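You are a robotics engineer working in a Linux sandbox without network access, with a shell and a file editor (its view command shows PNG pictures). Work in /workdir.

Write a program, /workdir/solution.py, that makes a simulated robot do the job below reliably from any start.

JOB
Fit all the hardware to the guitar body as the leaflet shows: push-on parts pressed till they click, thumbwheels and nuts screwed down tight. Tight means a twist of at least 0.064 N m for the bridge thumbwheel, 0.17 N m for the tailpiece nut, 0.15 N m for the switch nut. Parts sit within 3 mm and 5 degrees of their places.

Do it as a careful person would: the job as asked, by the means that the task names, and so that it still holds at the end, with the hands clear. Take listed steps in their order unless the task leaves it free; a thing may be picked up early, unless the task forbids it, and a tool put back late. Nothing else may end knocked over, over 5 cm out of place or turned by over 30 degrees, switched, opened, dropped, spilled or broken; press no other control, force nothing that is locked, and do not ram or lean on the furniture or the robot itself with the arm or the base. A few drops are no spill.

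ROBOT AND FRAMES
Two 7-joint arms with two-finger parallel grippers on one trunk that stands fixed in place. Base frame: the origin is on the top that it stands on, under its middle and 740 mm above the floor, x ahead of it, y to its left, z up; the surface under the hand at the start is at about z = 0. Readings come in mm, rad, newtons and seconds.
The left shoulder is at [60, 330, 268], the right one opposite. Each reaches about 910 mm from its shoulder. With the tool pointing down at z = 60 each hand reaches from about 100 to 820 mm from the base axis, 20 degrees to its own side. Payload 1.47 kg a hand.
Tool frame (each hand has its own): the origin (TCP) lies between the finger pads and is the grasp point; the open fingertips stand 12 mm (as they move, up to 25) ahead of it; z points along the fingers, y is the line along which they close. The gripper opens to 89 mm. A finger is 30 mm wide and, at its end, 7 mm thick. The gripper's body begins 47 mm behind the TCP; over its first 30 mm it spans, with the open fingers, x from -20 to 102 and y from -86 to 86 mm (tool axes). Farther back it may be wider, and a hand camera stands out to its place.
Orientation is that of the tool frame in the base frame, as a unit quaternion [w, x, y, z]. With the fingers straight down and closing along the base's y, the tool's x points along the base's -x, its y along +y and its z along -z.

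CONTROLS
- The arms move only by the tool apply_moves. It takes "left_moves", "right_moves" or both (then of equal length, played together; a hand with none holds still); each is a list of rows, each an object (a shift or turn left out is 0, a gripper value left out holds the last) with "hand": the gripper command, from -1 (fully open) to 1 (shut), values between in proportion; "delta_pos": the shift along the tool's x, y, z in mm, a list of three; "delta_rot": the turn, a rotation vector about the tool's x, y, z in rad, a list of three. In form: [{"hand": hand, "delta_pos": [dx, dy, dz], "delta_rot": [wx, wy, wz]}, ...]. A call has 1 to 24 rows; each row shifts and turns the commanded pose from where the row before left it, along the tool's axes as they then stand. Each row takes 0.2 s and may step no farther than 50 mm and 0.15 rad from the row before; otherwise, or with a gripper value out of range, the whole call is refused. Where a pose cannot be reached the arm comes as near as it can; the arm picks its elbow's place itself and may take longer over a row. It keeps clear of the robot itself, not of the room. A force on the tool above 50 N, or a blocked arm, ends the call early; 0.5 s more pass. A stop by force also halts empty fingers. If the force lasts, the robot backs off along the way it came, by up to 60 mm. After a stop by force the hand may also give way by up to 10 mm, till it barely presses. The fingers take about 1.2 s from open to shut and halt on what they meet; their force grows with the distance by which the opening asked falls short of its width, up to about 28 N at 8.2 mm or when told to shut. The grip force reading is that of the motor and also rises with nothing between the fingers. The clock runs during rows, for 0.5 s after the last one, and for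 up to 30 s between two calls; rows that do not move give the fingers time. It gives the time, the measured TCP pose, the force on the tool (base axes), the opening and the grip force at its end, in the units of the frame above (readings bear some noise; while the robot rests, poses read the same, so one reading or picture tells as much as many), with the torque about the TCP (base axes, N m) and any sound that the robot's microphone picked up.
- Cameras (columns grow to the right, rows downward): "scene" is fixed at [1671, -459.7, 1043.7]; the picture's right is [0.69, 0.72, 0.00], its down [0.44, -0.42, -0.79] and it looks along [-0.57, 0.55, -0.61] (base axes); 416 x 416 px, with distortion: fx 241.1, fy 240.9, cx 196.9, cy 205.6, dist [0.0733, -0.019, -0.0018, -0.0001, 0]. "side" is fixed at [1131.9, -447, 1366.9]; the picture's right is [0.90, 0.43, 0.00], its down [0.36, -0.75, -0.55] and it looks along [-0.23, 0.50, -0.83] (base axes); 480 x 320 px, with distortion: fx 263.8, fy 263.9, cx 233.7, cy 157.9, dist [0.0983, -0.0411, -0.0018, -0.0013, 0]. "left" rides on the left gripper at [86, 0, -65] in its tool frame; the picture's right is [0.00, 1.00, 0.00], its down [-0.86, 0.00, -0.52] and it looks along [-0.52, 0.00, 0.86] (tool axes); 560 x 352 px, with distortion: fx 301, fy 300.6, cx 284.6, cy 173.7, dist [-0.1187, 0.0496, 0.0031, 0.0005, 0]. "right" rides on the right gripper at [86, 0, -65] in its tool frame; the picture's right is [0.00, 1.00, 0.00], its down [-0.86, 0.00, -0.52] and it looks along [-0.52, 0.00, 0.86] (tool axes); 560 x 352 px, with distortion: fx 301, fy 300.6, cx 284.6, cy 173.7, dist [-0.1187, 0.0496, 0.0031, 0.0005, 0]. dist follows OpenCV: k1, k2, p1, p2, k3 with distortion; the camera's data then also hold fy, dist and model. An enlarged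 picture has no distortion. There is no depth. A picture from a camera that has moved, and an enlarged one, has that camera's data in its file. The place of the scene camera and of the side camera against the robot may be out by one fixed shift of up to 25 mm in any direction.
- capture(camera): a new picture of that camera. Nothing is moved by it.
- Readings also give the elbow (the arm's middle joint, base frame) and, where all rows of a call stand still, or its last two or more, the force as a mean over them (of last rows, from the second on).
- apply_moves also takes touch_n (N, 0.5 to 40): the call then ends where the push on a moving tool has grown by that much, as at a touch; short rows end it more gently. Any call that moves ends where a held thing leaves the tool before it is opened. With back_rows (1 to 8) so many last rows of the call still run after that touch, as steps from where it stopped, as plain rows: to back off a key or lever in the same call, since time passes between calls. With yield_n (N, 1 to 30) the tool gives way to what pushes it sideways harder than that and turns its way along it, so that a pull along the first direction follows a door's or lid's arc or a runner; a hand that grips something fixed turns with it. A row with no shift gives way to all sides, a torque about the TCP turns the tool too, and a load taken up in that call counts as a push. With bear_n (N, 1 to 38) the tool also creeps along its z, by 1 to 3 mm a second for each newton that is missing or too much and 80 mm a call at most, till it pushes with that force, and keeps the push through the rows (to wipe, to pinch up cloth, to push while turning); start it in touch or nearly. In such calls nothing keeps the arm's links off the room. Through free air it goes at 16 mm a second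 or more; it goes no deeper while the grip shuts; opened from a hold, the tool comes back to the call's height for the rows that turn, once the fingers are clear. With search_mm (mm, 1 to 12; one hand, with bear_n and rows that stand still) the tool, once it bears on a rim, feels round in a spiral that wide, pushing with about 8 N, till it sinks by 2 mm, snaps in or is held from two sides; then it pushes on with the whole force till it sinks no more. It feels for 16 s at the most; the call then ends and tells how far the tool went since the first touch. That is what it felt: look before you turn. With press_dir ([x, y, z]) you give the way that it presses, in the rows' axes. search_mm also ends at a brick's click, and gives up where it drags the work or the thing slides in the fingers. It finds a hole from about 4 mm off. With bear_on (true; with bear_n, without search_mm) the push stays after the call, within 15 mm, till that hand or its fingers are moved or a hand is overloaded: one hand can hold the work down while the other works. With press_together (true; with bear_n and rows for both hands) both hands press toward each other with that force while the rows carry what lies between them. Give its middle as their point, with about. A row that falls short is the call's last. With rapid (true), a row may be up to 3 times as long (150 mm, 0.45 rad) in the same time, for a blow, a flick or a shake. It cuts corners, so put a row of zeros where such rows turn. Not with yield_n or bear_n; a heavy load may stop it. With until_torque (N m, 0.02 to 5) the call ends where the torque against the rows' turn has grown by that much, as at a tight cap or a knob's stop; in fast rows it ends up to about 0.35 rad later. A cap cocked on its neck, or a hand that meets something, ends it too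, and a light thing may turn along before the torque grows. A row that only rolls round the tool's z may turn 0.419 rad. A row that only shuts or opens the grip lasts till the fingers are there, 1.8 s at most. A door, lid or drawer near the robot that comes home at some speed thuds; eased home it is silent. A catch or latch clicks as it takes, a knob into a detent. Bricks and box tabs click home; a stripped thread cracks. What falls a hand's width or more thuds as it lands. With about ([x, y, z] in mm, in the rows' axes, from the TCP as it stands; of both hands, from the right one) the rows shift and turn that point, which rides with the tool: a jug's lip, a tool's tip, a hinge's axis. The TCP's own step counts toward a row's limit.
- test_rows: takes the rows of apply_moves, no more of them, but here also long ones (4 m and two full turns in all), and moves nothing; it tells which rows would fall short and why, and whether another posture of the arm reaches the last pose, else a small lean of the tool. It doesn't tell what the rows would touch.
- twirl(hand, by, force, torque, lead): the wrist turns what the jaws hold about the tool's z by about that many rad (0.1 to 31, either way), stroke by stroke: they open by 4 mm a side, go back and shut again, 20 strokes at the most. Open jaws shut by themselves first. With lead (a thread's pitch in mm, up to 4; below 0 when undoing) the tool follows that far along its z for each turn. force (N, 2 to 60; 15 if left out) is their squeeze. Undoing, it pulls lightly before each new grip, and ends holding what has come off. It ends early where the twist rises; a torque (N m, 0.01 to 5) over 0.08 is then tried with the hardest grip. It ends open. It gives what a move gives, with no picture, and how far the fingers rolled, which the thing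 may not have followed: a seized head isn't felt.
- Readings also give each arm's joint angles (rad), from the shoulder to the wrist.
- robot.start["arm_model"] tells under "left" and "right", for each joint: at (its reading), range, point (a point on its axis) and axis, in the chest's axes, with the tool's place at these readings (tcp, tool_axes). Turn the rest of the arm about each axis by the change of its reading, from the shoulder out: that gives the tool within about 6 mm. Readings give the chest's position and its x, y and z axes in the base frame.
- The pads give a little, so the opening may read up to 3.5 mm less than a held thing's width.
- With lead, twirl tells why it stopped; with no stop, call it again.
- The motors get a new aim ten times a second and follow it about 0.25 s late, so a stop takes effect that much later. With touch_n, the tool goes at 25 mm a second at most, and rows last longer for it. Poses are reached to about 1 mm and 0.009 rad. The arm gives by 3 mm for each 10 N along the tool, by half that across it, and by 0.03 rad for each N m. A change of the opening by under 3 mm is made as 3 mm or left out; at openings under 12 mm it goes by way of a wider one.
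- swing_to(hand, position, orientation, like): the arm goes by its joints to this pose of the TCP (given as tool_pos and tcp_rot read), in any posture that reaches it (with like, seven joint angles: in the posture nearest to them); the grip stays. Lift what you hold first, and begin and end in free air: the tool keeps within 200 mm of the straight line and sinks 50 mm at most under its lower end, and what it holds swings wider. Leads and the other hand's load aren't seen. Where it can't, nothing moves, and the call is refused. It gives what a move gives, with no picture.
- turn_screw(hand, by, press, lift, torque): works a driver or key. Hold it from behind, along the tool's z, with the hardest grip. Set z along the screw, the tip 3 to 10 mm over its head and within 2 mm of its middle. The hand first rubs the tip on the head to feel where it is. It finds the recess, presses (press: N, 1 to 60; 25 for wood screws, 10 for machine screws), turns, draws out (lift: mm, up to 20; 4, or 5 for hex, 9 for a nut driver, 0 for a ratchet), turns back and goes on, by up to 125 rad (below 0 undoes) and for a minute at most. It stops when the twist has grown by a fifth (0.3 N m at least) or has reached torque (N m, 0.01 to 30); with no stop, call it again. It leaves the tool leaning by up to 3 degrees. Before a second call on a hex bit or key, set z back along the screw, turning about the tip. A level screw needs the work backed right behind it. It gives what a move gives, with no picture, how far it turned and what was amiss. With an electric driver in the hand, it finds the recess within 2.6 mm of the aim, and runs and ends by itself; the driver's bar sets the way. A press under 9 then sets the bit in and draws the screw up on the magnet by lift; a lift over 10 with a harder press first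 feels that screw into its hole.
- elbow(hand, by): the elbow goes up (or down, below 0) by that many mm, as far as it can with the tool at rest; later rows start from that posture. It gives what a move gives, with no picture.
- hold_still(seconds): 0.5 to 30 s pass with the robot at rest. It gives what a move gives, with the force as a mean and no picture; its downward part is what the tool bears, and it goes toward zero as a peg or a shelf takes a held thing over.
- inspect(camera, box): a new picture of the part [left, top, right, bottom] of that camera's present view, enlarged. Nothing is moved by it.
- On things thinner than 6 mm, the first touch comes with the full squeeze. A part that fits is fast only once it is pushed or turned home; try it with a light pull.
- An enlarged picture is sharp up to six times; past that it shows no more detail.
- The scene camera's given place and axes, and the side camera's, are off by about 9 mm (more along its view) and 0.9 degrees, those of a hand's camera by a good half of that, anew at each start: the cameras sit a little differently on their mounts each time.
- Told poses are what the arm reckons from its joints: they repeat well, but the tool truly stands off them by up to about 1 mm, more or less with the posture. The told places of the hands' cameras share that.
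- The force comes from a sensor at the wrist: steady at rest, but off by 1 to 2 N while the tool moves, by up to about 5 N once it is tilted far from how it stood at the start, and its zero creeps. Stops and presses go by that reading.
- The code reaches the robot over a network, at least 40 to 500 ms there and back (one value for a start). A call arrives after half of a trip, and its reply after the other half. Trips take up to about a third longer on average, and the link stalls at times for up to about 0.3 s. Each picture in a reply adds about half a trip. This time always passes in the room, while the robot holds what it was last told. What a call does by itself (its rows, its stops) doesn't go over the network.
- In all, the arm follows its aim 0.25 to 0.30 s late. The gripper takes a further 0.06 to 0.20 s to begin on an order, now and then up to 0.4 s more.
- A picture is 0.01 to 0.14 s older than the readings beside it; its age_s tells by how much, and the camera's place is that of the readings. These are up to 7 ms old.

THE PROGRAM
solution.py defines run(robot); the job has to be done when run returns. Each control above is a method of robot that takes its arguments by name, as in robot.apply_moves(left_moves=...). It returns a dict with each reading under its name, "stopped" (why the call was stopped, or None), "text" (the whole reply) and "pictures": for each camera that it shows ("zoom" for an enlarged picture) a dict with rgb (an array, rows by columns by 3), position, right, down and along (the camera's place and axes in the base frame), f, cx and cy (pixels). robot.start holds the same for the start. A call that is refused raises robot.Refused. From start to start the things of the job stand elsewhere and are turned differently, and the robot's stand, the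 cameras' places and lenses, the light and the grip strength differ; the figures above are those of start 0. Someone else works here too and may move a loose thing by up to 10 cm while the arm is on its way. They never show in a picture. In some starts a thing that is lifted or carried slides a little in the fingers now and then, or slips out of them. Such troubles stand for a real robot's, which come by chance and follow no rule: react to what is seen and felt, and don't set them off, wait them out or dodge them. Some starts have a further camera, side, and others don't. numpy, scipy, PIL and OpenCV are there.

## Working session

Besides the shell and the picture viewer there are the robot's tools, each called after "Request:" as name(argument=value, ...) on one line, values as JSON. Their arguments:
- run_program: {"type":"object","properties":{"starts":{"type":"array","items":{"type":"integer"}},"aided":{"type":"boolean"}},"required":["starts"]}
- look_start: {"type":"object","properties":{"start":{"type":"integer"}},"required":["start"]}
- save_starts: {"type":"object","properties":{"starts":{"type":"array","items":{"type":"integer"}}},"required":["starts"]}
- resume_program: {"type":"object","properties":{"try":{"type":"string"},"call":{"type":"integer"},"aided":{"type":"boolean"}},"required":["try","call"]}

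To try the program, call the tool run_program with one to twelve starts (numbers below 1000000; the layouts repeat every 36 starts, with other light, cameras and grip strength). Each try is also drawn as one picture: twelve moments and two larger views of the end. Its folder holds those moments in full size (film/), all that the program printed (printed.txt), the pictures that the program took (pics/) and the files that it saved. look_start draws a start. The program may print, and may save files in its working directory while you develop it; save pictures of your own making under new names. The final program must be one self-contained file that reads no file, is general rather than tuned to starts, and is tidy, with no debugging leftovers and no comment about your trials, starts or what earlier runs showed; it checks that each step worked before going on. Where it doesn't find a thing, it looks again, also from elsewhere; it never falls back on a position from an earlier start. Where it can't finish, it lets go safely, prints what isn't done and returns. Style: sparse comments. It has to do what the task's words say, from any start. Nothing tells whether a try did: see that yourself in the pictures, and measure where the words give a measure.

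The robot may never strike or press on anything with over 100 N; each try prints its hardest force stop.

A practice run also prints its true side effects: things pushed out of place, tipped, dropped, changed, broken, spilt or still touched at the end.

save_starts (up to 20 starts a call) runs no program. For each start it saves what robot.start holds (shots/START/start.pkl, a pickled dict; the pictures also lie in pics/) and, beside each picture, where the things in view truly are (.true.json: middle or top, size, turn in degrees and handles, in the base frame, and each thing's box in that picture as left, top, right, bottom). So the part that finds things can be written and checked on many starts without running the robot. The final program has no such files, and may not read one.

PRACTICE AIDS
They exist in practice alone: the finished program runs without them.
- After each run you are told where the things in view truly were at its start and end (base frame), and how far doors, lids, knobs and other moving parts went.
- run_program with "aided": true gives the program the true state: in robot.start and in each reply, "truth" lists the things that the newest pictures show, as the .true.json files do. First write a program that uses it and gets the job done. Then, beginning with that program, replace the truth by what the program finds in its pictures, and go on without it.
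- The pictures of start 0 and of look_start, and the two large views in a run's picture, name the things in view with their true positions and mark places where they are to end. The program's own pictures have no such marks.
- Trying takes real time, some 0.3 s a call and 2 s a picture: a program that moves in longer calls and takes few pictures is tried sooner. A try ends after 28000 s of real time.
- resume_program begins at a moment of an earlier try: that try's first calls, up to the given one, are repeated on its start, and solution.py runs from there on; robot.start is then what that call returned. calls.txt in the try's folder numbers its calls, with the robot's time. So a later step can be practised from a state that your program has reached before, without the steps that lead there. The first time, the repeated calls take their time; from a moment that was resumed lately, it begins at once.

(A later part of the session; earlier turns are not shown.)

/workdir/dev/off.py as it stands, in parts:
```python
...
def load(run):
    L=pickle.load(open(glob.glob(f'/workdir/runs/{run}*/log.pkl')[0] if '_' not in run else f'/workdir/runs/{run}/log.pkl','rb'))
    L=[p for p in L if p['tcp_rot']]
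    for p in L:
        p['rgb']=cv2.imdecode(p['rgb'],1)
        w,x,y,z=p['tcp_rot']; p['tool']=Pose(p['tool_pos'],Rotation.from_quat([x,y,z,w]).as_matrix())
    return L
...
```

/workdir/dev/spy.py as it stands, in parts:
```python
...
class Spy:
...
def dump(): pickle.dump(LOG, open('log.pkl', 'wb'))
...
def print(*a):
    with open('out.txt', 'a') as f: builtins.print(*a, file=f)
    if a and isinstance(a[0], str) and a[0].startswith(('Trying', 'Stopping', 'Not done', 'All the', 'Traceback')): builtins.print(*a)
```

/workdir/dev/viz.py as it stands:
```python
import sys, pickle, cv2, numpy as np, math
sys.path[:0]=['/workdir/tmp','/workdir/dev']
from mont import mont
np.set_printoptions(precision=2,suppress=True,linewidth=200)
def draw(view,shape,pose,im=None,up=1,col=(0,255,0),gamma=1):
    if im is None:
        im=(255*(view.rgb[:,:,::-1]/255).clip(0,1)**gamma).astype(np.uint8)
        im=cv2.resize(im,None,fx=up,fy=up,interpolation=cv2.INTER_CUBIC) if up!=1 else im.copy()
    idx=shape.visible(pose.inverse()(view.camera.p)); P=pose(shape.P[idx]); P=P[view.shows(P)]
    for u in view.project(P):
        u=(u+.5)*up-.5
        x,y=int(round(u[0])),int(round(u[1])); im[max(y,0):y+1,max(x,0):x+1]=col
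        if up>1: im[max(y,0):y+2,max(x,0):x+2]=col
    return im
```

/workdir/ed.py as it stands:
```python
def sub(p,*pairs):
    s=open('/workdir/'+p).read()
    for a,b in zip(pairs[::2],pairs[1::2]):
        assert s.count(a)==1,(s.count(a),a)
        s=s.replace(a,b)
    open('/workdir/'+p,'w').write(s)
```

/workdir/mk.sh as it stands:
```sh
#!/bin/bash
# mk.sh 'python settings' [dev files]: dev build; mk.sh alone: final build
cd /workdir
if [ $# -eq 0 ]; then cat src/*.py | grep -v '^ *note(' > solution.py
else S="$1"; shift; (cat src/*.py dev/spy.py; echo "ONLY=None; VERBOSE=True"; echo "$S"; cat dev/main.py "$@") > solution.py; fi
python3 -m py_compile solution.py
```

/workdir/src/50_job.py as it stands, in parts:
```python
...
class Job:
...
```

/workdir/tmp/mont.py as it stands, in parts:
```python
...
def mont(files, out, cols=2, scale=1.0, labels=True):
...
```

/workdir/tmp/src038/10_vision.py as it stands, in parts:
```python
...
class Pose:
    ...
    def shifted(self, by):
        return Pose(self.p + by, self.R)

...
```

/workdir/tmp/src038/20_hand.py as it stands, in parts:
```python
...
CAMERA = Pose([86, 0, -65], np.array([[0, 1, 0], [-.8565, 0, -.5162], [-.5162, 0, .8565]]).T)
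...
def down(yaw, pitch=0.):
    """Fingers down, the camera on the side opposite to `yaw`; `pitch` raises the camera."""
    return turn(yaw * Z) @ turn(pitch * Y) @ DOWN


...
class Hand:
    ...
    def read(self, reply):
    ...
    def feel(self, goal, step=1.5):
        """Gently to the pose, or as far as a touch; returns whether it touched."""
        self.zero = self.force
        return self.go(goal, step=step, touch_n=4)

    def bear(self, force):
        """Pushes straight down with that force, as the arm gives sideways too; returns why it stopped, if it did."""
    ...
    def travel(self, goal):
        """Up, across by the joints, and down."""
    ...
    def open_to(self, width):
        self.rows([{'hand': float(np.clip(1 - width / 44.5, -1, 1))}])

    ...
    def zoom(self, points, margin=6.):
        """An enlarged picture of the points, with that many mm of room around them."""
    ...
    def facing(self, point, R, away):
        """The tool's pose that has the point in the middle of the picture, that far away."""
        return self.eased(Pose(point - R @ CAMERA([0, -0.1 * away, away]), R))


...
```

View /workdir/tmp/a.png

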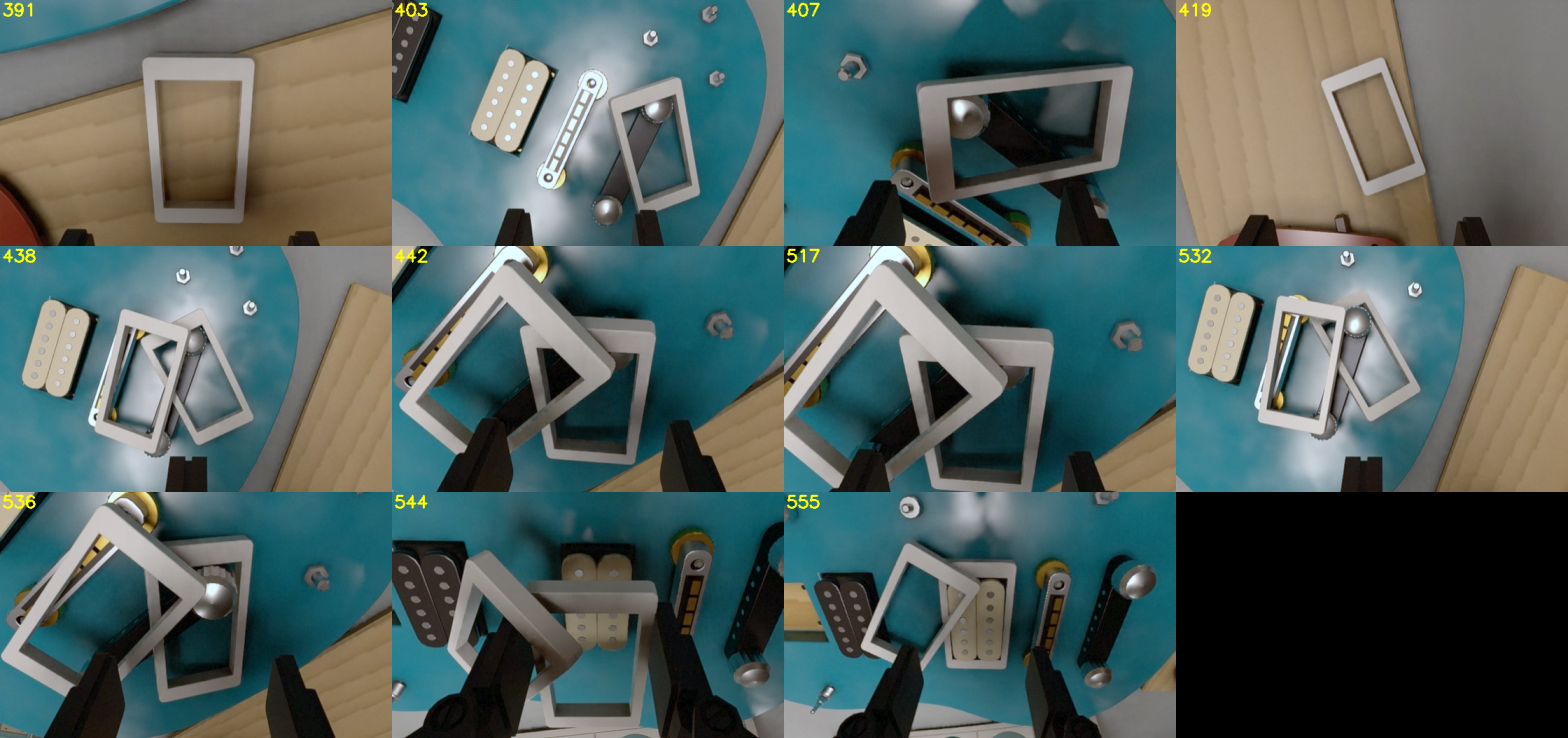

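```bash
cd /workdir; cat src/40_finding.py
```

```text
# ---------------------------------------------------------------- finding things

PEG = 18
BENCH_LEVELS = (0, 8, PEG)  # the table, the boards and their pegs
GUITAR_LEVELS = (26, TOP, 50)  # the cavities' floors, the top and the parts on it


def rough_guitar(views):
    """Where the guitar's outline best encloses what is blue-green in the views."""
    cell, votes, best = 4., [], (-1.,)
    x, y = np.meshgrid(np.arange(200, 860, cell), np.arange(-500, 500, cell))
    grid = np.dstack([x, y, np.full_like(x, TOP)])
    for view in views:
        seen = view.shows(grid.reshape(-1, 3)).reshape(x.shape)
        r, g, b = np.moveaxis(view.colours(grid) + 10, -1, 0)
        teal = np.log((g + b) / r)
        low, high = np.percentile(teal[seen], [30, 97])
        votes.append(seen * np.clip(4 * (teal - low) / (high - low) - 1.5, -1, 1))
    votes = np.mean(votes, 0).astype(np.float32)
    for yaw in np.arange(0, 2 * math.pi, 0.05):
        outline = flat(0, 0, 0, yaw)(raised(BODY, 0))[:, :2] / cell + 60
        mask = cv2.fillPoly(np.zeros((121, 121), np.float32), [outline.round().astype(np.int32)], 1)
        score = cv2.filter2D(votes, -1, 2 * mask - cv2.dilate(mask, np.ones((13, 13))), borderType=cv2.BORDER_CONSTANT)
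        best = max(best, (score.max(), x.flat[score.argmax()], y.flat[score.argmax()], 0., yaw))
    return flat(*best[1:])


def calibrate(hand, centre):
    """Finds how the camera truly sits on the hand, from the guitar seen all round and from the fingers.

    Returns the guitar's pose, or None if the pictures don't show it."""
    def mount(x):
        pose = Pose().nudged(x)
        return Pose(pose.p, pose.R * [1, 1, 1 - x[6] / 100])

    views, ends, outward = [], [], hand.azimuth(centre) + math.pi
    hand.white = np.ones(3)
    for spin, pitch, away in ((-2.4, 0, 300), (-1.2, 0, 270), (0, 0.45, 340), (2.4, 0.15, 280), (1.2, 0.3, 240)):
        hand.travel(hand.facing(centre, down(outward + spin, pitch), away))
        views.append(hand.look())
    guess = rough_guitar(views)
    sights = [(v, GUITAR, lambda x, v=v, i=i: (guess.nudged(x[:6] + x[13 + 6 * i:19 + 6 * i]), v.told @ mount(x[6:])))
              for i, v in enumerate(views)]
    spread = [15, 15, 0, 0, 0, 5] + [8, 8, 8, 1.5, 1.5, 1.5]
    x, support = fit(sights, np.zeros(43), spread + [0] * 31, (24, 16, 10, 6, 3))
    if support.mean() < 0.6:
        return None
    hand.mount = mount(x[6:])
    hand.travel(hand.eased(Pose(guess([0, -35, 220]), down(outward, 0.3))))
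    for width in (20, 45, 89):
        hand.open_to(width)
        shape = finger_ends(hand.width)
        view = hand.zoom(hand.pose(shape.P))
        ends.append((view, shape, lambda x, v=view, tool=hand.pose: (tool, v.told @ mount(x[6:]))))
        view.covers = []
    x, _ = fit(sights + ends, x, spread + [1] + [0.5, 0.5, 0.5, 0.1, 0.1, 0.1] * 5, (16, 10, 5, 3, 3))
    hand.mount, guitar = mount(x[6:]), guess.nudged(x[:6])
    beside = guitar(raised(BODY[np.abs(BODY[:, 0]) < 130] * [1, 1.25], 0))
    grey = np.concatenate([v.colours(beside[v.shows(beside)]) for v in views if v.shows(beside).any()]) + 1
    hand.white = np.median(grey / grey.mean(1, keepdims=True), 0)
    return guitar


class Chart:
    """A picture laid out on one level, with its edges sorted into eight directions."""

    CELL = 1.25

    def __init__(self, view, centre, half, z):
        self.view, self.z = view, z
        n = math.ceil(half / self.CELL)
        steps = np.arange(-n, n + 1) * self.CELL
        self.corner = np.array(centre[:2]) + steps[0]
        self.grid = np.stack([*np.meshgrid(steps + centre[0], steps + centre[1]), np.full((len(steps),) * 2, z)], -1)
        self.seen = view.shows(self.grid.reshape(-1, 3)).reshape(self.grid.shape[:2])
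        smooth = cv2.GaussianBlur(view.rgb, (0, 0), max(0.3, 0.4 * view.scale(np.r_[centre[:2], z])))
        rgb = view.pixels(view.project(self.grid), smooth)
        light = np.sqrt(rgb.mean(2) / 100 + 0.25)
        gx, gy = cv2.Sobel(rgb, -1, 1, 0) / 4, cv2.Sobel(rgb, -1, 0, 1) / 4
        xx, yy, xy = (gx * gx).sum(2), (gy * gy).sum(2), (gx * gy).sum(2)
        self.edges = (xx + yy) / (xx + yy + (20 * light) ** 2) * self.seen
        across = np.arctan2(2 * xy, xx - yy) / 2
        self.layers = np.array([cv2.GaussianBlur(self.edges * (np.cos(across - k * math.pi / 8) ** 8 - 0.27) / 0.73,
                                                 (0, 0), 0.8) for k in range(8)], np.float32)

    def cast(self, points):
        """The cells in which these points appear."""
        eye = self.view.camera.p
        level = eye + (points - eye) * (self.z - eye[2]) / (points[..., 2:] - eye[2])
        return (level[..., :2] - self.corner) / self.CELL

    def match(self, shape, pose, reach):
        """How well the shape's edges match, lengthwise and crosswise, for each shift of up to `reach` cells."""
        index = shape.visible(pose.inverse()(self.view.camera.p))
        weight = np.cumsum(shape.weight[index])
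        index = index[np.searchsorted(weight, (np.arange(64) + 0.5) / 64 * weight[-1])]
        at = self.cast(pose(shape.P[index]))
        dx, dy = (self.cast(pose(shape.P[index] + 0.1 * shape.T[index])) - at).T
        layer = np.round(np.arctan2(dx, -dy) / math.pi * 8).astype(int) % 8
        windows = np.lib.stride_tricks.sliding_window_view(self.layers, (2 * reach + 1,) * 2, (1, 2))
        j, i = (at.round().astype(int) - reach).clip(0, windows.shape[1] - 1).T
        tangents = unit(np.c_[dx, dy])
        shares = (np.linalg.eigh(tangents.T @ tangents)[1].T @ tangents.T) ** 2
        shares /= shares.sum(1, keepdims=True)
        return np.sqrt(np.tensordot(shares.astype(np.float32), windows[layer, i, j], 1).clip(0).prod(0))


def matches(kind, view, centre, radius, rolls):
    """The poses round `centre`, on its level, in which the part's edges show best."""
    chart = Chart(view, centre, radius + kind.radius + kind.height + 5, centre[2] + kind.height / 2)
    reach, found = math.ceil(radius / Chart.CELL), []
    for roll in rolls:
        rest = kind.resting(math.radians(roll))
        period, least, count = (2 * math.pi, 0.13, 8) if tilted(rest) else (kind.period, 0.2, 3)
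        yaws = np.linspace(0, period, max(1, math.ceil(period * max(kind.radius, 20) / 4.5)), endpoint=False)
        scores = np.array([chart.match(kind.shape, flat(*centre, yaw) @ rest, reach) for yaw in yaws])
        rivals = ndimage.maximum_filter1d(scores, 9, axis=0, mode='wrap') if tilted(rest) else scores.max(0)[None]
        peaks = (scores == ndimage.maximum_filter(rivals, (1, 11, 11))) & (scores > least)
        for k, i, j in np.argwhere(peaks)[np.argsort(-scores[peaks])[:count]]:
            found.append(flat(*(centre + np.array([j - reach, i - reach, 0]) * Chart.CELL), yaws[k]) @ rest)
    return found


def candidates(kind, view, centre, radius, rolls, guesses=()):
    """Likely poses of the part round `centre` or at the guesses, each with its merit by shape and colour."""
    found, guesses = [], [align(kind.shape, [view], guess, [3, 3, 0, 0, 0, 0], (24, 12))[0] for guess in guesses]
    for pose in matches(kind, view, centre, radius, rolls) + guesses:
        spread = [3, 3, 5, 8 * tilted(pose), 0, 5 * (tilted(pose) or kind.period > 0)]
        pose, support = align(kind.shape, [view], pose, spread, (6, 4, 3), turn(heading(pose.R[:, 0]) * Z))
        support *= math.sqrt(view.share(kind.shape, pose))
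        found.append((support * (0.3 + 0.7 * kind.likeness([view], pose)), pose))
    return sorted(found, key=lambda f: -f[0])


class Patch:
    """A square of one level in a picture, and what seems to lie there; `first` is the first picture from there."""

    def __init__(self, view, first, centre):
        self.view, self.first, self.centre, self.found = view, first, centre, {}

    def candidates(self, kind, rolls=(0,)):
        if (kind, rolls) not in self.found:
            self.found[kind, rolls] = candidates(kind, self.view, self.centre, 58, rolls)
        return self.found[kind, rolls]

    def arrivals(self, kind):
        """Where edges of about the part's extent have come since the first picture, and how many, from 0 to 1."""
        if self.view is self.first:
            return []
        now, then = (Chart(view, self.centre, 60 + 2 * kind.radius, self.centre[2] + kind.height / 2)
                     for view in (self.view, self.first))
        old = cv2.dilate(np.where(now.seen & then.seen, then.edges, 1), np.ones((5, 5)))
        cells = kind.radius / Chart.CELL
        new = cv2.GaussianBlur((now.edges - old - 0.15).clip(0), (0, 0), 0.8 * cells) * cells
        peaks = (new == ndimage.maximum_filter(new, 9)) & (new > 0.15) & (np.abs(now.grid - self.centre).max(2) < 60)
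        return [(min(1., amount), flat(*at - kind.middle)) for amount, at in zip(new[peaks], now.grid[peaks])]


def sightings(kind, patches, rolls):
    """Merit, pose and eye of each sighting: less merit for a piece of a larger part, more for a thing that is new."""
    large = [(merit, patch.view, pose.inverse(), other.planes) for other in LARGE if other.radius > 1.3 * kind.radius
             for patch in patches for merit, pose in patch.candidates(other) if merit > 0.65]
    square = tuple(roll for roll in rolls if roll % 90 == 0)
    for patch in patches:
        eye, arrivals = patch.view.camera.p, patch.arrivals(kind)
        for merit, pose in patch.candidates(kind, square) + [(0.3, pose) for _, pose in arrivals]:
            middle = pose(kind.middle)
            new = max((amount for amount, at in arrivals if distance(at.p[:2], middle[:2]) < kind.radius), default=0)
            piece = any(hidden(back([2 * middle - eye]), back(eye), planes)[0]
                        for better, view, back, planes in large if better > merit + 0.03 and view is patch.view)
            yield merit * (1 + 0.5 * new) - 0.3 * piece - 0.1 * (not upright(pose)), pose, eye


def slid(kind, pose, eye, level):
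    """The pose, moved along the line of sight till the part rests on that level."""
    ray = pose(kind.middle) - eye
    return pose.shifted(ray * (level - kind.bottom(pose)) / ray[2])


def upright(pose):
    return pose.R[2, 2] > 0.8


def lying(pose):
    return abs(pose.R[2, 2]) < 0.8


def tilted(pose):
    return abs(pose.R[2, 2]) < 0.99


def settle(kind, views, guess, levels):
    """The best fit in two views, for a guess from the first, whatever the part lies or leans on."""
    core = kind.base / 2 * Z
    eye, middle, axes = views[0].camera.p, guess(core), turn(heading(guess.R[:, 0]) * Z)
    starts, spread = [(level, np.zeros(3)) for level in levels], [3, 3, 2, 0, 0, 0]
    if kind.period:
        broad = kind.width > 30
        leans = [0.06 * i * Y for i in range(1, 6)] + [0.18 * X] * broad
        starts += [(levels[0], way * lean) for way in (1, -1) for lean in leans]
        spread[3:] = 6 * (broad or tilted(guess)), 6, 6
    elif guess.R[2, 2] < 0.99:
        spread[3:] = 12, 12, 15
    if lying(guess):
        starts += [(level, math.pi * Z) for level in levels]
    fits = []
    for level, spin in starts:
        R = turn(axes @ spin) @ guess.R
        z = level - ((kind.points - core) @ R[2]).min()
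        at = eye + (middle - eye) * (z - eye[2]) / (middle - eye)[2]
        pose, _ = align(kind.shape, views, Pose(at - R @ core, R), spread, axes=axes)
        # The arm errs a little differently at each view.
        (other, support), (pose, more) = (align(kind.shape, [view], pose, [2, 2, 0, 0, 0, 0]) for view in views)
        fits.append((pose, (support + more) / 2 - 0.015 * distance(other.p, pose.p)))
    pose, support = max(fits, key=lambda f: f[1] - 0.03 * (np.linalg.norm(lean_of(kind, f[0])) > 0.06))
    level, lean = min(levels, key=lambda z: abs(z - kind.bottom(pose))), lean_of(kind, pose)
    doubt = 0.06 if kind.period else 0.3 if lying(pose) else 0.15
    if np.linalg.norm(lean) < doubt and abs(level - kind.bottom(pose)) < 3.5:
        R = turn(-lean) @ pose.R
        pose = Pose(pose(kind.middle) - R @ kind.middle, R)
        pose = pose.shifted((level - kind.bottom(pose)) * Z)
        pose, _ = align(kind.shape, views[1:], pose, [3, 3, 0, 0, 0, spread[5]])
    return pose, support


def lean_of(kind, pose):
    """The turn by which a part is off resting squarely on its foot, its side or its head."""
    up = pose.R[2]
    return np.cross(Z, pose.R @ unit(up * (Z if abs(up[2]) > 0.7 else Y if kind.period else X + Y)))


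def alike(a, b):
    """Whether two poses that were seen from above differ in little but their height."""
    return apart(Pose(a.p * [1, 1, 0], a.R), Pose(b.p * [1, 1, 0], b.R)) < 15


def lookalikes(kind):
    return [other for group in LOOKALIKES if kind in group for other in group if other is not kind]


def identify(kind, views, guesses, levels):
    """The part's pose if both views bear it out, better than any of its lookalikes; else None."""
    def merit(kind, guess):
        pose, support = settle(kind, views, guess, levels)
        support *= math.sqrt(max(view.share(kind.shape, pose) for view in views))
        return support * (0.55 + 0.45 * kind.likeness(views, pose)), pose

    own, pose = max((merit(kind, guess) for guess in guesses), key=lambda f: f[0] + 0.05 * (f[1].R[2, 2] > 0.99))
    others = [merit(k, flat(*pose(kind.middle) - k.middle, heading(pose.R[:, 0])))[0] for k in lookalikes(kind)]
    note('identify', kind.name, round(own, 2), np.round(others, 2), pose(kind.middle), 'tilt', round(math.acos(np.clip(pose.R[2, 2], -1, 1)), 2))
    faint = kind is NUT and upright(pose)  # its sides mirror what it stands on
    return pose if own > max([0.52 if faint else 0.62] + others) else None


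def washer_near(view, kind, point):
    """The poses of the washer if it is by a part at this point: it lies high on its peg and may overhang it."""
    found = candidates(WASHER, view, np.r_[point[:2], PEG], kind.radius + 22, (0,))
    return [Pose([*washer.p[:2], PEG]) for merit, washer in found[:1] if merit > 0.7 and kind is not WASHER]
```

```bash
cd /workdir; cat src/10_vision.py; cat dev/off.py tmp/t10.py; cat dev/drop.py dev/done.py dev/main.py
```

```text
import copy
import functools
import math

import cv2
import numpy as np
from scipy import ndimage
from scipy.interpolate import CubicSpline
from scipy.optimize import least_squares
from scipy.spatial import ConvexHull
from scipy.spatial.transform import Rotation

X, Y, Z = np.eye(3)


# ---------------------------------------------------------------- geometry

def turn(vector):
    return cv2.Rodrigues(np.asarray(vector, float))[0]


def turn_vector(R):
    return Rotation.from_matrix(R).as_rotvec()


def unit(v):
    v = np.asarray(v, float)
    return v / np.maximum(np.linalg.norm(v, axis=-1, keepdims=True), 1e-9)


def wrap(angle, period=2 * math.pi):
    return (angle + period / 2) % period - period / 2


def heading(v):
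    return math.atan2(v[1], v[0])


def distance(a, b):
    return float(np.linalg.norm(np.subtract(a, b)))


class Pose:
    def __init__(self, p=(0, 0, 0), R=np.eye(3)):
        self.p, self.R = np.array(p, float), np.array(R, float)

    def __call__(self, points):
        return np.asarray(points, float) @ self.R.T + self.p

    def __matmul__(self, other):
        return Pose(self(other.p), self.R @ other.R)

    def inverse(self):
        return Pose(-self.p @ self.R, self.R.T)

    def shifted(self, by):
        return Pose(self.p + by, self.R)

    def nudged(self, x):
        """Shifted by x[:3] mm and turned by x[3:] hundredths of a radian."""
        return Pose(self.p + x[:3], turn(np.asarray(x[3:6]) / 100) @ self.R)


def flat(x, y, z=0., yaw=0.):
    return Pose([x, y, z], turn(yaw * Z))


def circle(r, at=(0, 0), n=28):
    a = np.arange(n) * 2 * math.pi / n
    return np.c_[np.cos(a), np.sin(a)] * r + at


def oblong(w, h, r=0., at=(0, 0)):
    corners = np.array([[1, 1], [-1, 1], [-1, -1], [1, -1]]) * [w / 2 - r, h / 2 - r]
    if not r:
        return corners + at
    a = np.linspace(0, math.pi / 2, 6) + np.arange(4)[:, None] * math.pi / 2
    points = (corners[:, None] + r * np.stack([np.cos(a), np.sin(a)], -1)).reshape(-1, 2)
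    return points[np.linalg.norm(points - np.roll(points, 1, 0), axis=1) > 1e-6] + at


def curve(knots, n, closed=True):
    knots = np.reshape(knots, (-1, 2)).astype(float)
    if closed:
        knots = np.r_[knots, knots[:1]]
    s = np.r_[0, np.cumsum(np.linalg.norm(np.diff(knots, axis=0), axis=1))]
    spline = CubicSpline(s, knots, bc_type='periodic' if closed else 'natural')
    return spline(np.linspace(0, s[-1], n, endpoint=not closed))


def raised(outline, z):
    return np.c_[outline, np.full(len(outline), float(z))]


def prism(outline, low, high):
    return np.r_[raised(outline, low), raised(outline, high)]


def lathe(*profile, at=(0, 0)):
    return np.concatenate([raised(circle(r, at), z) for r, z in profile])


def faces(points):
    return np.unique(ConvexHull(points).equations.round(6), axis=0)


def hidden(points, eye, planes, margin=-0.05):
    """Whether the convex body with these planes stands between the points and the eye."""
    start = points @ planes[:, :3].T + planes[:, 3] - margin
    slope = (eye - points) @ planes[:, :3].T
    t = -start / np.where(np.abs(slope) < 1e-9, 1e-9, slope)
    return np.where(slope < 0, t, 0).max(1).clip(0) < np.where(slope >= 0, t, 1).min(1).clip(None, 1)


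class Shape:
    """The edges of convex solids and of lines drawn on faces, as points with tangents."""

    def __init__(self, solids=(), loops=(), rims=(), step=1.5, keep=None):
        self.planes, edges = [], []
        for points in solids:
            hull = ConvexHull(points)
            normal = hull.equations[:, :3]
            self.planes.append(faces(points))
            for i, corners in enumerate(hull.simplices):
                for k, j in enumerate(hull.neighbors[i]):
                    bend = normal[i] @ normal[j]
                    if j > i and bend < 0.9999:
                        edges.append((*points[np.delete(corners, k)], normal[i], normal[j], bend < 0.87, 1))
        for loop in loops:
            normal = unit(np.cross(loop - loop[0], np.roll(loop, -1, 0) - loop[0]).sum(0))
            weight = 2 if np.ptp(loop, axis=0).max() < 20 else 1
            edges += [(a, b, normal, normal, True, weight) for a, b in zip(loop, np.roll(loop, -1, 0))]
        for rim in rims:
            edges += [(a, b, Z, unit(np.cross(b - a, Z)), False, 1) for a, b in zip(rim, rim[1:])]
        rows = []
        for a, b, n1, n2, sharp, weight in edges:
            length = distance(a, b)
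            n = max(1, round(length / step))
            for s in (np.arange(n) + 0.5) / n:
                rows.append(np.r_[a + s * (b - a), (b - a) / length, n1, n2, sharp, weight * min(1, length / step)])
        rows = np.array([r for r in rows if keep is None or keep(r[:3])])
        self.P, self.T, self.N1, self.N2 = np.split(rows[:, :12], 4, axis=1)
        self.sharp, self.weight = rows[:, 12] > 0, rows[:, 13]

    def visible(self, eye):
        f1, f2 = (((eye - self.P) * n).sum(1) > 0 for n in (self.N1, self.N2))
        index = np.flatnonzero(np.where(self.sharp, f1 | f2, f1 ^ f2))
        for planes in self.planes:
            index = index[~hidden(self.P[index], eye, planes)]
        return index


# ---------------------------------------------------------------- pictures

class View:
    """A picture; `mount` is the camera's true pose in the frame that the robot tells for it."""

    def __init__(self, picture, mount=Pose(), covers=(), white=1.):
        u, _, vt = np.linalg.svd(np.array([picture[k] for k in ('right', 'down', 'along')], float).T)
        self.told = Pose(picture['position'], u @ vt)
        self.camera = self.told @ mount
        self.rgb = cv2.GaussianBlur((picture['rgb'] / white).astype(np.float32), (0, 0), 0.8)
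        self.f = np.array([picture['f'], picture.get('fy', picture['f'])])
        self.c = np.array([picture['cx'], picture['cy']])
        self.k = np.array(picture.get('dist', np.zeros(5)), float)
        self.size = np.array(self.rgb.shape[1::-1])
        self.grey = np.median(self.rgb[::4, ::4].mean(2))
        self.covers = list(covers)

    def project(self, points, camera=None):
        camera = camera or self.camera
        d = (np.asarray(points, float) - camera.p) @ camera.R
        xy = d[..., :2] / np.maximum(d[..., 2:], 1.)
        if self.k.any():
            x, y = np.moveaxis(xy.clip(-2, 2), -1, 0)
            k1, k2, p1, p2, k3 = self.k
            r2 = x * x + y * y
            g = 1 + r2 * (k1 + r2 * (k2 + r2 * k3))
            xy = np.stack([x * g + 2 * p1 * x * y + p2 * (r2 + 2 * x * x),
                           y * g + p1 * (r2 + 2 * y * y) + 2 * p2 * x * y], -1)
        return xy * self.f + self.c

    def pixels(self, uv, image=None):
        image = self.rgb if image is None else image
        grid = np.asarray(uv, np.float32).reshape(len(uv), -1, 2)
        values = cv2.remap(image, grid, None, cv2.INTER_LINEAR, borderMode=cv2.BORDER_REPLICATE)
        return values.reshape(np.shape(uv)[:-1] + image.shape[2:])

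    def colours(self, points):
        return self.pixels(self.project(points))

    def shows(self, points, border=3):
        uv = self.project(points)
        ok = ((uv > border) & (uv < self.size - 1 - border)).all(-1)
        for pose, planes, margin in self.covers:
            back = pose.inverse()
            ok[ok] = ~hidden(back(points[ok]), back(self.camera.p), planes, margin)
        return ok

    def share(self, shape, pose):
        """How much of the shape's edges is in plain view."""
        return self.shows(pose(shape.P[shape.visible(pose.inverse()(self.camera.p))])).mean()

    def scale(self, point):
        """Pixels to the millimetre at that point."""
        return self.f[0] / max(20., (point - self.camera.p) @ self.camera.R[:, 2])


def edge_peaks(view, uv, normal, reach):
    """Offsets and strengths of the colour edges that cross each normal within `reach` pixels."""
    steps = np.arange(-reach - 2, reach + 3)
    along = normal[:, ::-1] * [1, -1]
    line = uv[:, None] + steps[:, None] * normal[:, None]
    profile = sum(view.pixels(line + s * along[:, None]) for s in (-1.5, 0, 1.5)) / 3
    g = np.linalg.norm(profile[:, 2:] - profile[:, :-2], axis=2) / np.sqrt(profile[:, 1:-1].mean(2) / 100 + 0.25)
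    a, b, c = g[:, :-2], g[:, 1:-1], g[:, 2:]
    peak = (b > a) & (b >= c)
    offset = steps[2:-2] + np.where(peak, 0.5 * (a - c) / np.minimum(a - 2 * b + c, -1e-6), 0)
    return offset, peak * b ** 2 / (b ** 2 + 64) * np.sqrt(b / (b.max(1, keepdims=True) + 1e-6))


def backing(normal, weight, borne):
    """The share of the edges that a picture bears out; little if those all run one way, like a board's."""
    found, modelled = (normal.T * weight * borne) @ normal, (normal.T * weight) @ normal + np.eye(2) / 2
    return math.sqrt(max(0, np.linalg.det(found) / np.linalg.det(modelled)))


def fit(sights, x0, spread, reaches):
    """Moves the parameters x till modelled edges lie on the pictures' edges.

    A sight is (view, shape, place), where place(x) gives the poses of the shape and of the
    camera. Returns x and, for each sight, the share of its edges that the picture bears out."""
    x, free = np.array(x0, float), np.flatnonzero(spread)
    prior = 1 / np.asarray(spread, float)[free] ** 2
    support = np.zeros(len(sights))
    for reach in reaches:
        blocks = []
        for number, (view, shape, place) in enumerate(sights):
            pose, view.camera = place(x)
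            index = shape.visible(pose.inverse()(view.camera.p))
            index = index[view.shows(pose(shape.P[index]))]
            if len(index) < 5:
                continue
            P = shape.P[index]
            uv = view.project(pose(P))
            normal = unit(view.project(pose(P + 0.1 * shape.T[index])) - uv)[:, ::-1] * [1, -1]
            J = np.zeros((len(P), len(free)))
            for column, i in enumerate(free):
                moved, camera = place(x + 0.01 * (np.arange(len(x)) == i))
                J[:, column] = ((view.project(moved(P), camera) - uv) * normal).sum(1) / 0.01
            peaks = edge_peaks(view, uv, normal, reach)
            blocks.append((J, *peaks, normal, shape.weight[index], np.full(len(P), number)))
        if not blocks:
            break
        J, offset, strength, normal, weight, owner = (np.concatenate(b) for b in zip(*blocks))
        dx = np.zeros(len(free))
        for sigma in np.geomspace(reach / 2, max(0.8, reach / 6), 6):
            w = strength * np.exp(-0.5 * ((offset - (J @ dx)[:, None]) / sigma) ** 2)
            total = w.sum(1)
            target = (w * offset).sum(1) / (total + 1e-12)
            w = weight * total / (total + 0.15) / (sigma ** 2 + 1)
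            dx = np.linalg.solve(J.T @ (w[:, None] * J) + np.diag(prior),
                                 J.T @ (w * target) - prior * (x - x0)[free])
        x[free] += dx
        borne = (strength * np.exp(-0.5 * ((offset - (J @ dx)[:, None]) / 1.5) ** 2)).max(1)
        support = np.array([backing(normal[mine], weight[mine], borne[mine]) for mine in owner == np.c_[:len(sights)]])
    for view, _, place in sights:
        view.camera = place(x)[1]
    return x, support


def align(shape, views, pose, spread, reaches=(12, 6, 3), axes=np.eye(3)):
    """The pose near the given one that suits the views best, and the support for it.

    `spread` tells how far it may shift along the axes and turn about them."""
    def moved(x):
        return pose.nudged(np.r_[axes @ x[:3], axes @ x[3:]])

    sights = [(v, shape, lambda x, camera=v.camera: (moved(x), camera)) for v in views]
    x, support = fit(sights, np.zeros(6), spread, reaches)
    return moved(x), float(support.mean())
import sys, glob, pickle, time; sys.path[:0]=['/workdir/dev','/workdir/tmp']
for f in sorted(glob.glob('/workdir/src/*.py')): exec(compile(open(f).read(),f,'exec'))
from viz import *
def load(run):
    L=pickle.load(open(glob.glob(f'/workdir/runs/{run}*/log.pkl')[0] if '_' not in run else f'/workdir/runs/{run}/log.pkl','rb'))
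    L=[p for p in L if p['tcp_rot']]
    for p in L:
        p['rgb']=cv2.imdecode(p['rgb'],1)
        w,x,y,z=p['tcp_rot']; p['tool']=Pose(p['tool_pos'],Rotation.from_quat([x,y,z,w]).as_matrix())
    return L
def view(p,mount=None):
    return View(p,mount or Pose(*p['mount']),[(p['tool'], finger(side, p['grip_width']), 1.5) for side in (1,-1)],p.get('white',1.))
SURVEY=['016_start14']+[f'017_start{s}' for s in (4,9,13,22,27,65,108)]
def cal2(run,h):
    c=pickle.load(open('/workdir/tmp/cal2.pkl','rb'))[run,h]; return Pose(*c[:2]),Pose(*c[2:])
KINDS={'saddle bridge':BRIDGE,'tailpiece':TAILPIECE,'switch washer':WASHER,'black pickup':BLACK_PICKUP,'cream pickup':CREAM_PICKUP,'pickup ring':RING,'bridge thumbwheel':WHEEL,'tailpiece nut':NUT,'volume knob':ORANGE_KNOB,'tone knob':BLACK_KNOB,'switch nut':COLLAR,'switch tip':TIP,'pickguard':GUARD}
def things(L):
    T=[]
    for p in L:
        t=p['truth'] or []
        for o in (t['things'] if isinstance(t,dict) else t):
            if not any(o['name']==q['name'] and distance(o['centre'],q['centre'])<5 for q in T): T.append(o)
    return T
PAIRS=['018_start63']+[f'019_start{s}' for s in (59,36,52,48,43,44)]
def small(p,c,lim=4.):
    v=view(p); s=lim/v.scale(np.array(c,float))
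    if s>=1: return v
    q=dict(p); H,W=p['rgb'].shape[:2]; w,h=round(W*s),round(H*s); sx,sy=w/W,h/H
    q['rgb']=cv2.resize(p['rgb'],(w,h),interpolation=cv2.INTER_AREA); q['f']=p['f']*sx; q['fy']=p.get('fy',p['f'])*sy; q['cx']=(p['cx']+.5)*sx-.5; q['cy']=(p['cy']+.5)*sy-.5
    return view(q)
def note(*a): pass
exec(open('/workdir/tmp/t7.py').read().split('if __name__')[0])
np.set_printoptions(precision=2,suppress=True)
ex('037_start211',141,145,WHEEL,[542,209,8],(0,8,18))
ex('037_start217',153,157,WHEEL,[557,264.5,16],(0,8,18))
ex('037_start220',394,398,NUT,[524,303.7,-5],(0,8,18))
ex('037_start211',623,627,CREAM_PICKUP,[580,-258,8],(0,8,18))
ex('037_start214',518,522,BLACK_PICKUP,[599.8,-12.7,38],(26,42,50))
ex('037_start219',636,640,CREAM_PICKUP,[602,-208,20],(0,8,18))
ex('037_start220',572,576,CREAM_PICKUP,[579,-230,8],(0,8,18))
print('false ones')
ex('037_start217',751,755,BLACK_PICKUP,[500,99,42],(26,42,50))
ex('037_start211',613,617,CREAM_PICKUP,[511,-335,23],(0,8,18))
ex('035_start171',230,237,WHEEL,[418.8,239,17],(0,8,18))

import itertools, random
FUSE = [None]
_rows = Hand.rows
def _drop_rows(s, rows, **o):
    if s.load and FUSE[0] is not None and not o and all('delta_rot' in r for r in rows):
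        k = FUSE[0]
        if k < len(rows):
            rows = [dict(r) for r in rows[:k + 3]]
            rows[k]['hand'] = float(np.clip(1 - (s.width + 12) / 44.5, -1, 1))
            FUSE[0] = None
            _rows(s, rows); s.shut()
            note('DROPPED', s.load.name, s.pose.p)
            return 'forced drop'
        FUSE[0] = k - len(rows)
    return _rows(s, rows, **o)
Hand.rows = _drop_rows
_Job4 = Job
class Job(_Job4):
    armed = False
    def carry(s, hand, goal):
        if s.armed:
            s.armed = False
            n = 3 + math.ceil(distance(hand.pose.p[:2], goal.p[:2]) / 39)
            FUSE[0] = s.rng.randrange(max(1, int(n * LATE)), n - 1) if n > 4 else 1
        try: _Job4.carry(s, hand, goal)
        finally: FUSE[0] = None
    def leads(s, kind):
        return itertools.islice(_Job4.leads(s, kind), 13)
    def work(s, seats):
        s.rng = random.Random(int(s.robot.start['pictures']['scene']['rgb'].sum()))
        s.begin(); out = []
        for seat in [seats[i] for i in ONLY] if ONLY else seats:
            note('==', seat.kind.name, seat.pose.p)
            s.armed, n0, res = True, s.robot.n, 'FAIL'
            for attempt in range(7):
                try:
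                    s.fit_part(seat); res = 'ok'; break
                except Trouble as t:
                    note('trouble', t); s.recover()
                except Lost as t:
                    note('lost', t); res = 'LOST'; s.recover(); break
            s.hint = None
            note('RESULT', seat.kind.name, res, attempt, n0, s.robot.n - n0); dump()
            if res != 'ok': out.append(f'{seat.kind.name} {res} #{n0}')
        builtins.print(out, s.doubts)
        s.fitted, s.doubts = list(LEAFLET), []
_run5 = run
def run(robot):
    _run5(robot)
    raise SystemError('drop harness: not a solution')

_Job3 = Job
class Job(_Job3):
    def __init__(s, robot):
        _Job3.__init__(s, robot); s.fitted = list(LEAFLET[:DONE])

import traceback
_Job, _run = Job, run
class Job(_Job):
    def __init__(s, robot):
        _Job.__init__(s, robot); HANDS.update({h.name: h for h in s.hands})
    def work(s, seats):
        _Job.work(s, [seats[i] for i in ONLY] if ONLY else seats)
def run(robot):
    spy = Spy(robot, VERBOSE)
    try: _run(spy)
    except Exception: print(traceback.format_exc())
    finally: dump()
```

```bash
cd /workdir; sed -n '672,682p' runs/038_start227/calls.txt | cut -c1-200; cat dev/spy.py; ls runs | tail -15; grep -l "switch tip is not on" runs/0*/out.txt; grep -c "== switch tip" runs/03[0-8]*/out.txt | grep -v ":0" | wc -l
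```

```text
672 1511.8 s capture
673 1511.9 s inspect
674 1512.9 s apply_moves
675 1513.9 s apply_moves
676 1515.0 s apply_moves
677 1516.0 s apply_moves
678 1517.8 s apply_moves
679 1518.8 s apply_moves
680 1519.8 s apply_moves
681 1523.4 s apply_moves
682 1524.6 s apply_moves


# ---- dev logging
import pickle, re
np.set_printoptions(precision=2, suppress=True, linewidth=200)
LOG = []
TAG = ['']
HANDS = {}
class Spy:
    def __init__(s, robot, verbose=True):
        CLOCK[0] = s
        s.robot, s.start, s.Refused, s.n, s.last, s.verbose = robot, robot.start, robot.Refused, 0, robot.start, verbose
    def __getattr__(s, name):
        f = getattr(s.robot, name)
        def call(**kw):
            r = f(**kw); s.n += 1
            if name in ('capture', 'inspect'):
                h = kw['camera']; p = dict(r['pictures'][h if name == 'capture' else 'zoom'])
                p['rgb'] = cv2.imencode('.jpg', p['rgb'], [1, 95])[1]
                p.update(n=s.n, hand=h, tag=TAG[0], truth=r.get('truth'), **{k: s.last.get(h + '_' + k) for k in ('tool_pos', 'tcp_rot', 'grip_width', 'joint angles')})
                if h in HANDS: p.update(mount=(HANDS[h].mount.p, HANDS[h].mount.R), white=HANDS[h].white)
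                LOG.append(p)
            elif name != 'test_rows':
                s.last = r
                h = kw.get('hand') or ('left' if 'left_moves' in kw else 'right')
                opts = {k: v for k, v in kw.items() if not k.endswith('_moves') and k not in ('like', 'orientation', 'hand')}
                extra = [l for l in r['text'].split('\n') if l.strip() and not re.match(r'(time|left_|right_|chest|left joints|right joints|stopped|strokes)', l)]
                if s.verbose: print(f"  #{s.n} t={r['time']:.0f} {name} {h[0]} {opts or ''} p={r[h+'_tool_pos']} F={r[h+'_wrist_force']} Mz={r[h+'_moment'][2]} w={r[h+'_grip_width']} g={r[h+'_grasp_force']} e={r[h+'_elbow'][2]:.0f}/{r[h+'_joint angles'][2]:.1f} {'STOP:'+re.sub(r'stopped in |[(].*?hand[)]: |; the commanded.*', '', r['stopped']).replace('the force on the tool changed by as much as was asked','touch') if r['stopped'] else ''} {extra or ''}")
            return r
        return call
def dump(): pickle.dump(LOG, open('log.pkl', 'wb'))
CLOCK = [None]
def note(*a):
    TAG[0] = str(a[0])
    print(f'#{CLOCK[0].n}', *a)
import builtins
_OUT = []
def print(*a):
    with open('out.txt', 'a') as f: builtins.print(*a, file=f)
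    if a and isinstance(a[0], str) and a[0].startswith(('Trying', 'Stopping', 'Not done', 'All the', 'Traceback')): builtins.print(*a)
037_start219
037_start220
037_start243
038_start221
038_start223
038_start225
038_start226
038_start227
038_start230
038_start231
038_start232
038_start233
038_start234
038_start237
038_start279
runs/027_start125/out.txt
runs/038_start227/out.txt
43
```

```bash
cd /workdir; cat > dev/tip1.py <<'E'

def run(robot):
    spy = Spy(robot, True)
    try:
        job = Job(spy); R, L = job.hands
        tip = np.array([431.7, 59.1, 72])
        def truth():
            r = spy.capture(camera='left'); t = r.get('truth') or []
            for o in (t['things'] if isinstance(t, dict) else t):
                if 'tip' in o['name'] or 'switch' in o['name']: print(o)
        R.travel(R.facing(tip, down(math.pi*1.5 + 0.3, 0.9) if 0 else down(-math.pi/2+0.0, 0.0), 200))
        def see():
            R.zoom(tip + np.array([[0,0,-18],[0,0,22]]), 6); L.zoom(tip + np.array([[0,0,-18],[0,0,22]]), 6); truth()
        see()
        L.feel(L.pose.shifted(-12 * Z)); L.bear(0)
        see()
        exec(TEST)
    except Exception: print(traceback.format_exc())
    finally: dump()
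    raise SystemError('experiment')
E
python3 - <<'E'
exec(open('/workdir/dev/off.py').read())
tip=np.array([431.7,59.1,72])
for yaw,pitch in ((-math.pi/2,0),(math.pi/2,0),(-math.pi/2,-0.4),(math.pi/2,-0.4)):
    R=down(yaw,pitch); p=Pose(tip-R@CAMERA([0,-20,200]),R); print(yaw,pitch,p.p.round(),(p@CAMERA).p.round())
E
```

```text
-1.5707963267948966 0 [432.  59. 189.] [432. 145. 254.]
1.5707963267948966 0 [432.  59. 189.] [432. -27. 254.]
-1.5707963267948966 -0.4 [432. 105. 179.] [432. 209. 206.]
1.5707963267948966 -0.4 [432.  14. 179.] [432. -91. 206.]
```

```bash
cd /workdir; python3 - <<'E'
from ed import sub
sub('dev/tip1.py', "R.travel(R.facing(tip, down(math.pi*1.5 + 0.3, 0.9) if 0 else down(-math.pi/2+0.0, 0.0), 200))", "R.open_to(89); R.travel(R.facing(tip, down(math.pi/2+0.5, -0.5), 210))")
E
./mk.sh 'TEST="""
L.open_to(L.width+7)
see()
L.rise(50)
see()
"""' dev/tip1.py
```

```text
(no output)
```

Request:
resume_program(try="038_start227", call=677, aided=true)

```text
start 227: the program crashed; ended at 1525 s after 19 calls; force stops 0; side effects: none; picture: runs/039_start227/film.png
truly, at the start (base frame, mm): guitar body middle [522.0, -67.0, 35.0], turned 90.0 degrees; saddle bridge middle [381.0, 222.0, 16.0], turned 27.0 degrees; tailpiece middle [425.0, 334.0, 15.0], turned 113.0 degrees; switch washer middle [520.0, 205.0, 19.0], turned 90.0 degrees; black pickup middle [617.0, -345.0, 22.0], turned 137.0 degrees; pickup ring middle [512.0, -369.0, 12.0], turned 87.0 degrees; cream pickup middle [613.0, -461.0, 22.0], turned 82.0 degrees; pickup ring middle [512.0, -461.0, 12.0], turned 92.0 degrees; bridge thumbwheel middle [520.0, 265.0, 12.0], turned 90.0 degrees; tailpiece nut middle [464.0, 205.0, 16.0], turned 90.0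 degrees; bridge thumbwheel middle [520.0, 323.0, 12.0], turned 90.0 degrees; tailpiece nut middle [464.0, 261.0, 16.0], turned 90.0 degrees; volume knob middle [630.0, 205.0, 17.0], turned 90.0 degrees; volume knob middle [559.0, 392.0, 9.0], turned 25.0 degrees; tone knob middle [630.0, 265.0, 17.0], turned 90.0 degrees; tone knob middle [575.0, 205.0, 17.0], turned 90.0 degrees
truly, at the end (base frame, mm): guitar body middle [521.0, -68.0, 35.0], turned 90.0 degrees; saddle bridge middle [519.0, -144.0, 59.0], turned -90.0 degrees; tailpiece middle [520.0, -191.0, 49.0], turned -90.0 degrees; switch washer middle [431.0, 61.0, 43.0], turned 133.0 degrees; black pickup middle [521.0, 0.0, 40.0], turned 90.0 degrees; pickup ring middle [520.0, -94.0, 46.0], turned 90.0 degrees; cream pickup middle [520.0, -94.0, 40.0], turned 90.0 degrees; pickup ring middle [521.0, 0.0, 46.0], turned 90.0 degrees; bridge thumbwheel middle [557.0, -144.0, 47.0], turned 22.0 degrees; tailpiece nut middle [479.0, -191.0, 63.0], turned 21.0 degrees; bridge thumbwheel middle [483.0, -143.0, 47.0], turned -6.0 degrees; tailpiece nut middle [561.0, -192.0, 63.0], turned 37.0 degrees; volume knob middle [630.0, 205.0, 17.0], turned 90.0 degrees; volume knob middle [559.0, 392.0, 9.0], turned 25.0 degrees; tone knob middle [630.0, 265.0, 17.0], turned 90.0 degrees; tone knob middle [575.0, 205.0, 17.0], turned 90.0 degrees
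Traceback (most recent call last):
  File "solution.py", line 1659, in run
    raise SystemError('experiment')
SystemError: experiment
```

```bash
cd /workdir; cat runs/039_start227/out.txt | cut -c1-220; python3 - <<'E'
exec(open('/workdir/dev/off.py').read())
L=pickle.load(open('/workdir/runs/039_start227/log.pkl','rb'))
ims=[]
for p in L:
    im=cv2.imdecode(p['rgb'],1)[:,:,::-1].copy(); im=cv2.resize(im,(560,352)); cv2.putText(im,str(p['n'])+p['hand'],(3,22),0,.8,(0,255,255),2); ims.append(im)
mont(ims[2:],'/workdir/tmp/a.png',3,0.9)
E
```

```text
  #3 t=1518 apply_moves r  p=[380.3, -430.1, 259.8] F=[0.0, -0.1, -0.2] Mz=-0.01 w=88.8 g=0.1 e=552/-0.0  
  #4 t=1520 swing_to r {'position': [462.4509528569018, 2.8107583644828154, 180.19978799323485]} p=[462.2, 3.4, 179.9] F=[-1.0, -0.8, 0.5] Mz=-0.09 w=88.8 g=0.0 e=542/0.0  
{'name': 'switch washer', 'centre': [431.0, 61.0, 43.0], 'size': [35.0, 35.0, 2.0], 'yaw': 133.0, 'tilt': 0, 'foot_top_z': [42.0, 44.0]}
  #8 t=1522 apply_moves l {'touch_n': 4} p=[441.1, 80.5, 82.9] F=[0.0, -0.2, 0.9] Mz=0.06 w=12.0 g=28.0 e=486/0.0 STOP:row 6 touch 
{'name': 'switch washer', 'centre': [431.0, 61.0, 43.0], 'size': [35.0, 35.0, 2.0], 'yaw': 133.0, 'tilt': 0, 'foot_top_z': [42.0, 44.0]}
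  #12 t=1524 apply_moves l  p=[440.4, 81.0, 83.0] F=[-0.1, 0.0, 0.1] Mz=0.03 w=19.2 g=0.1 e=486/0.0  
{'name': 'switch washer', 'centre': [431.0, 61.0, 43.0], 'size': [35.0, 35.0, 2.0], 'yaw': 133.0, 'tilt': 0, 'foot_top_z': [42.0, 44.0]}
  #16 t=1525 apply_moves l  p=[440.9, 81.0, 133.6] F=[-0.4, 0.0, 0.1] Mz=0.07 w=19.2 g=0.0 e=509/0.0  
{'name': 'switch washer', 'centre': [431.0, 61.0, 43.0], 'size': [35.0, 35.0, 2.0], 'yaw': 133.0, 'tilt': 0, 'foot_top_z': [42.0, 44.0]}
```

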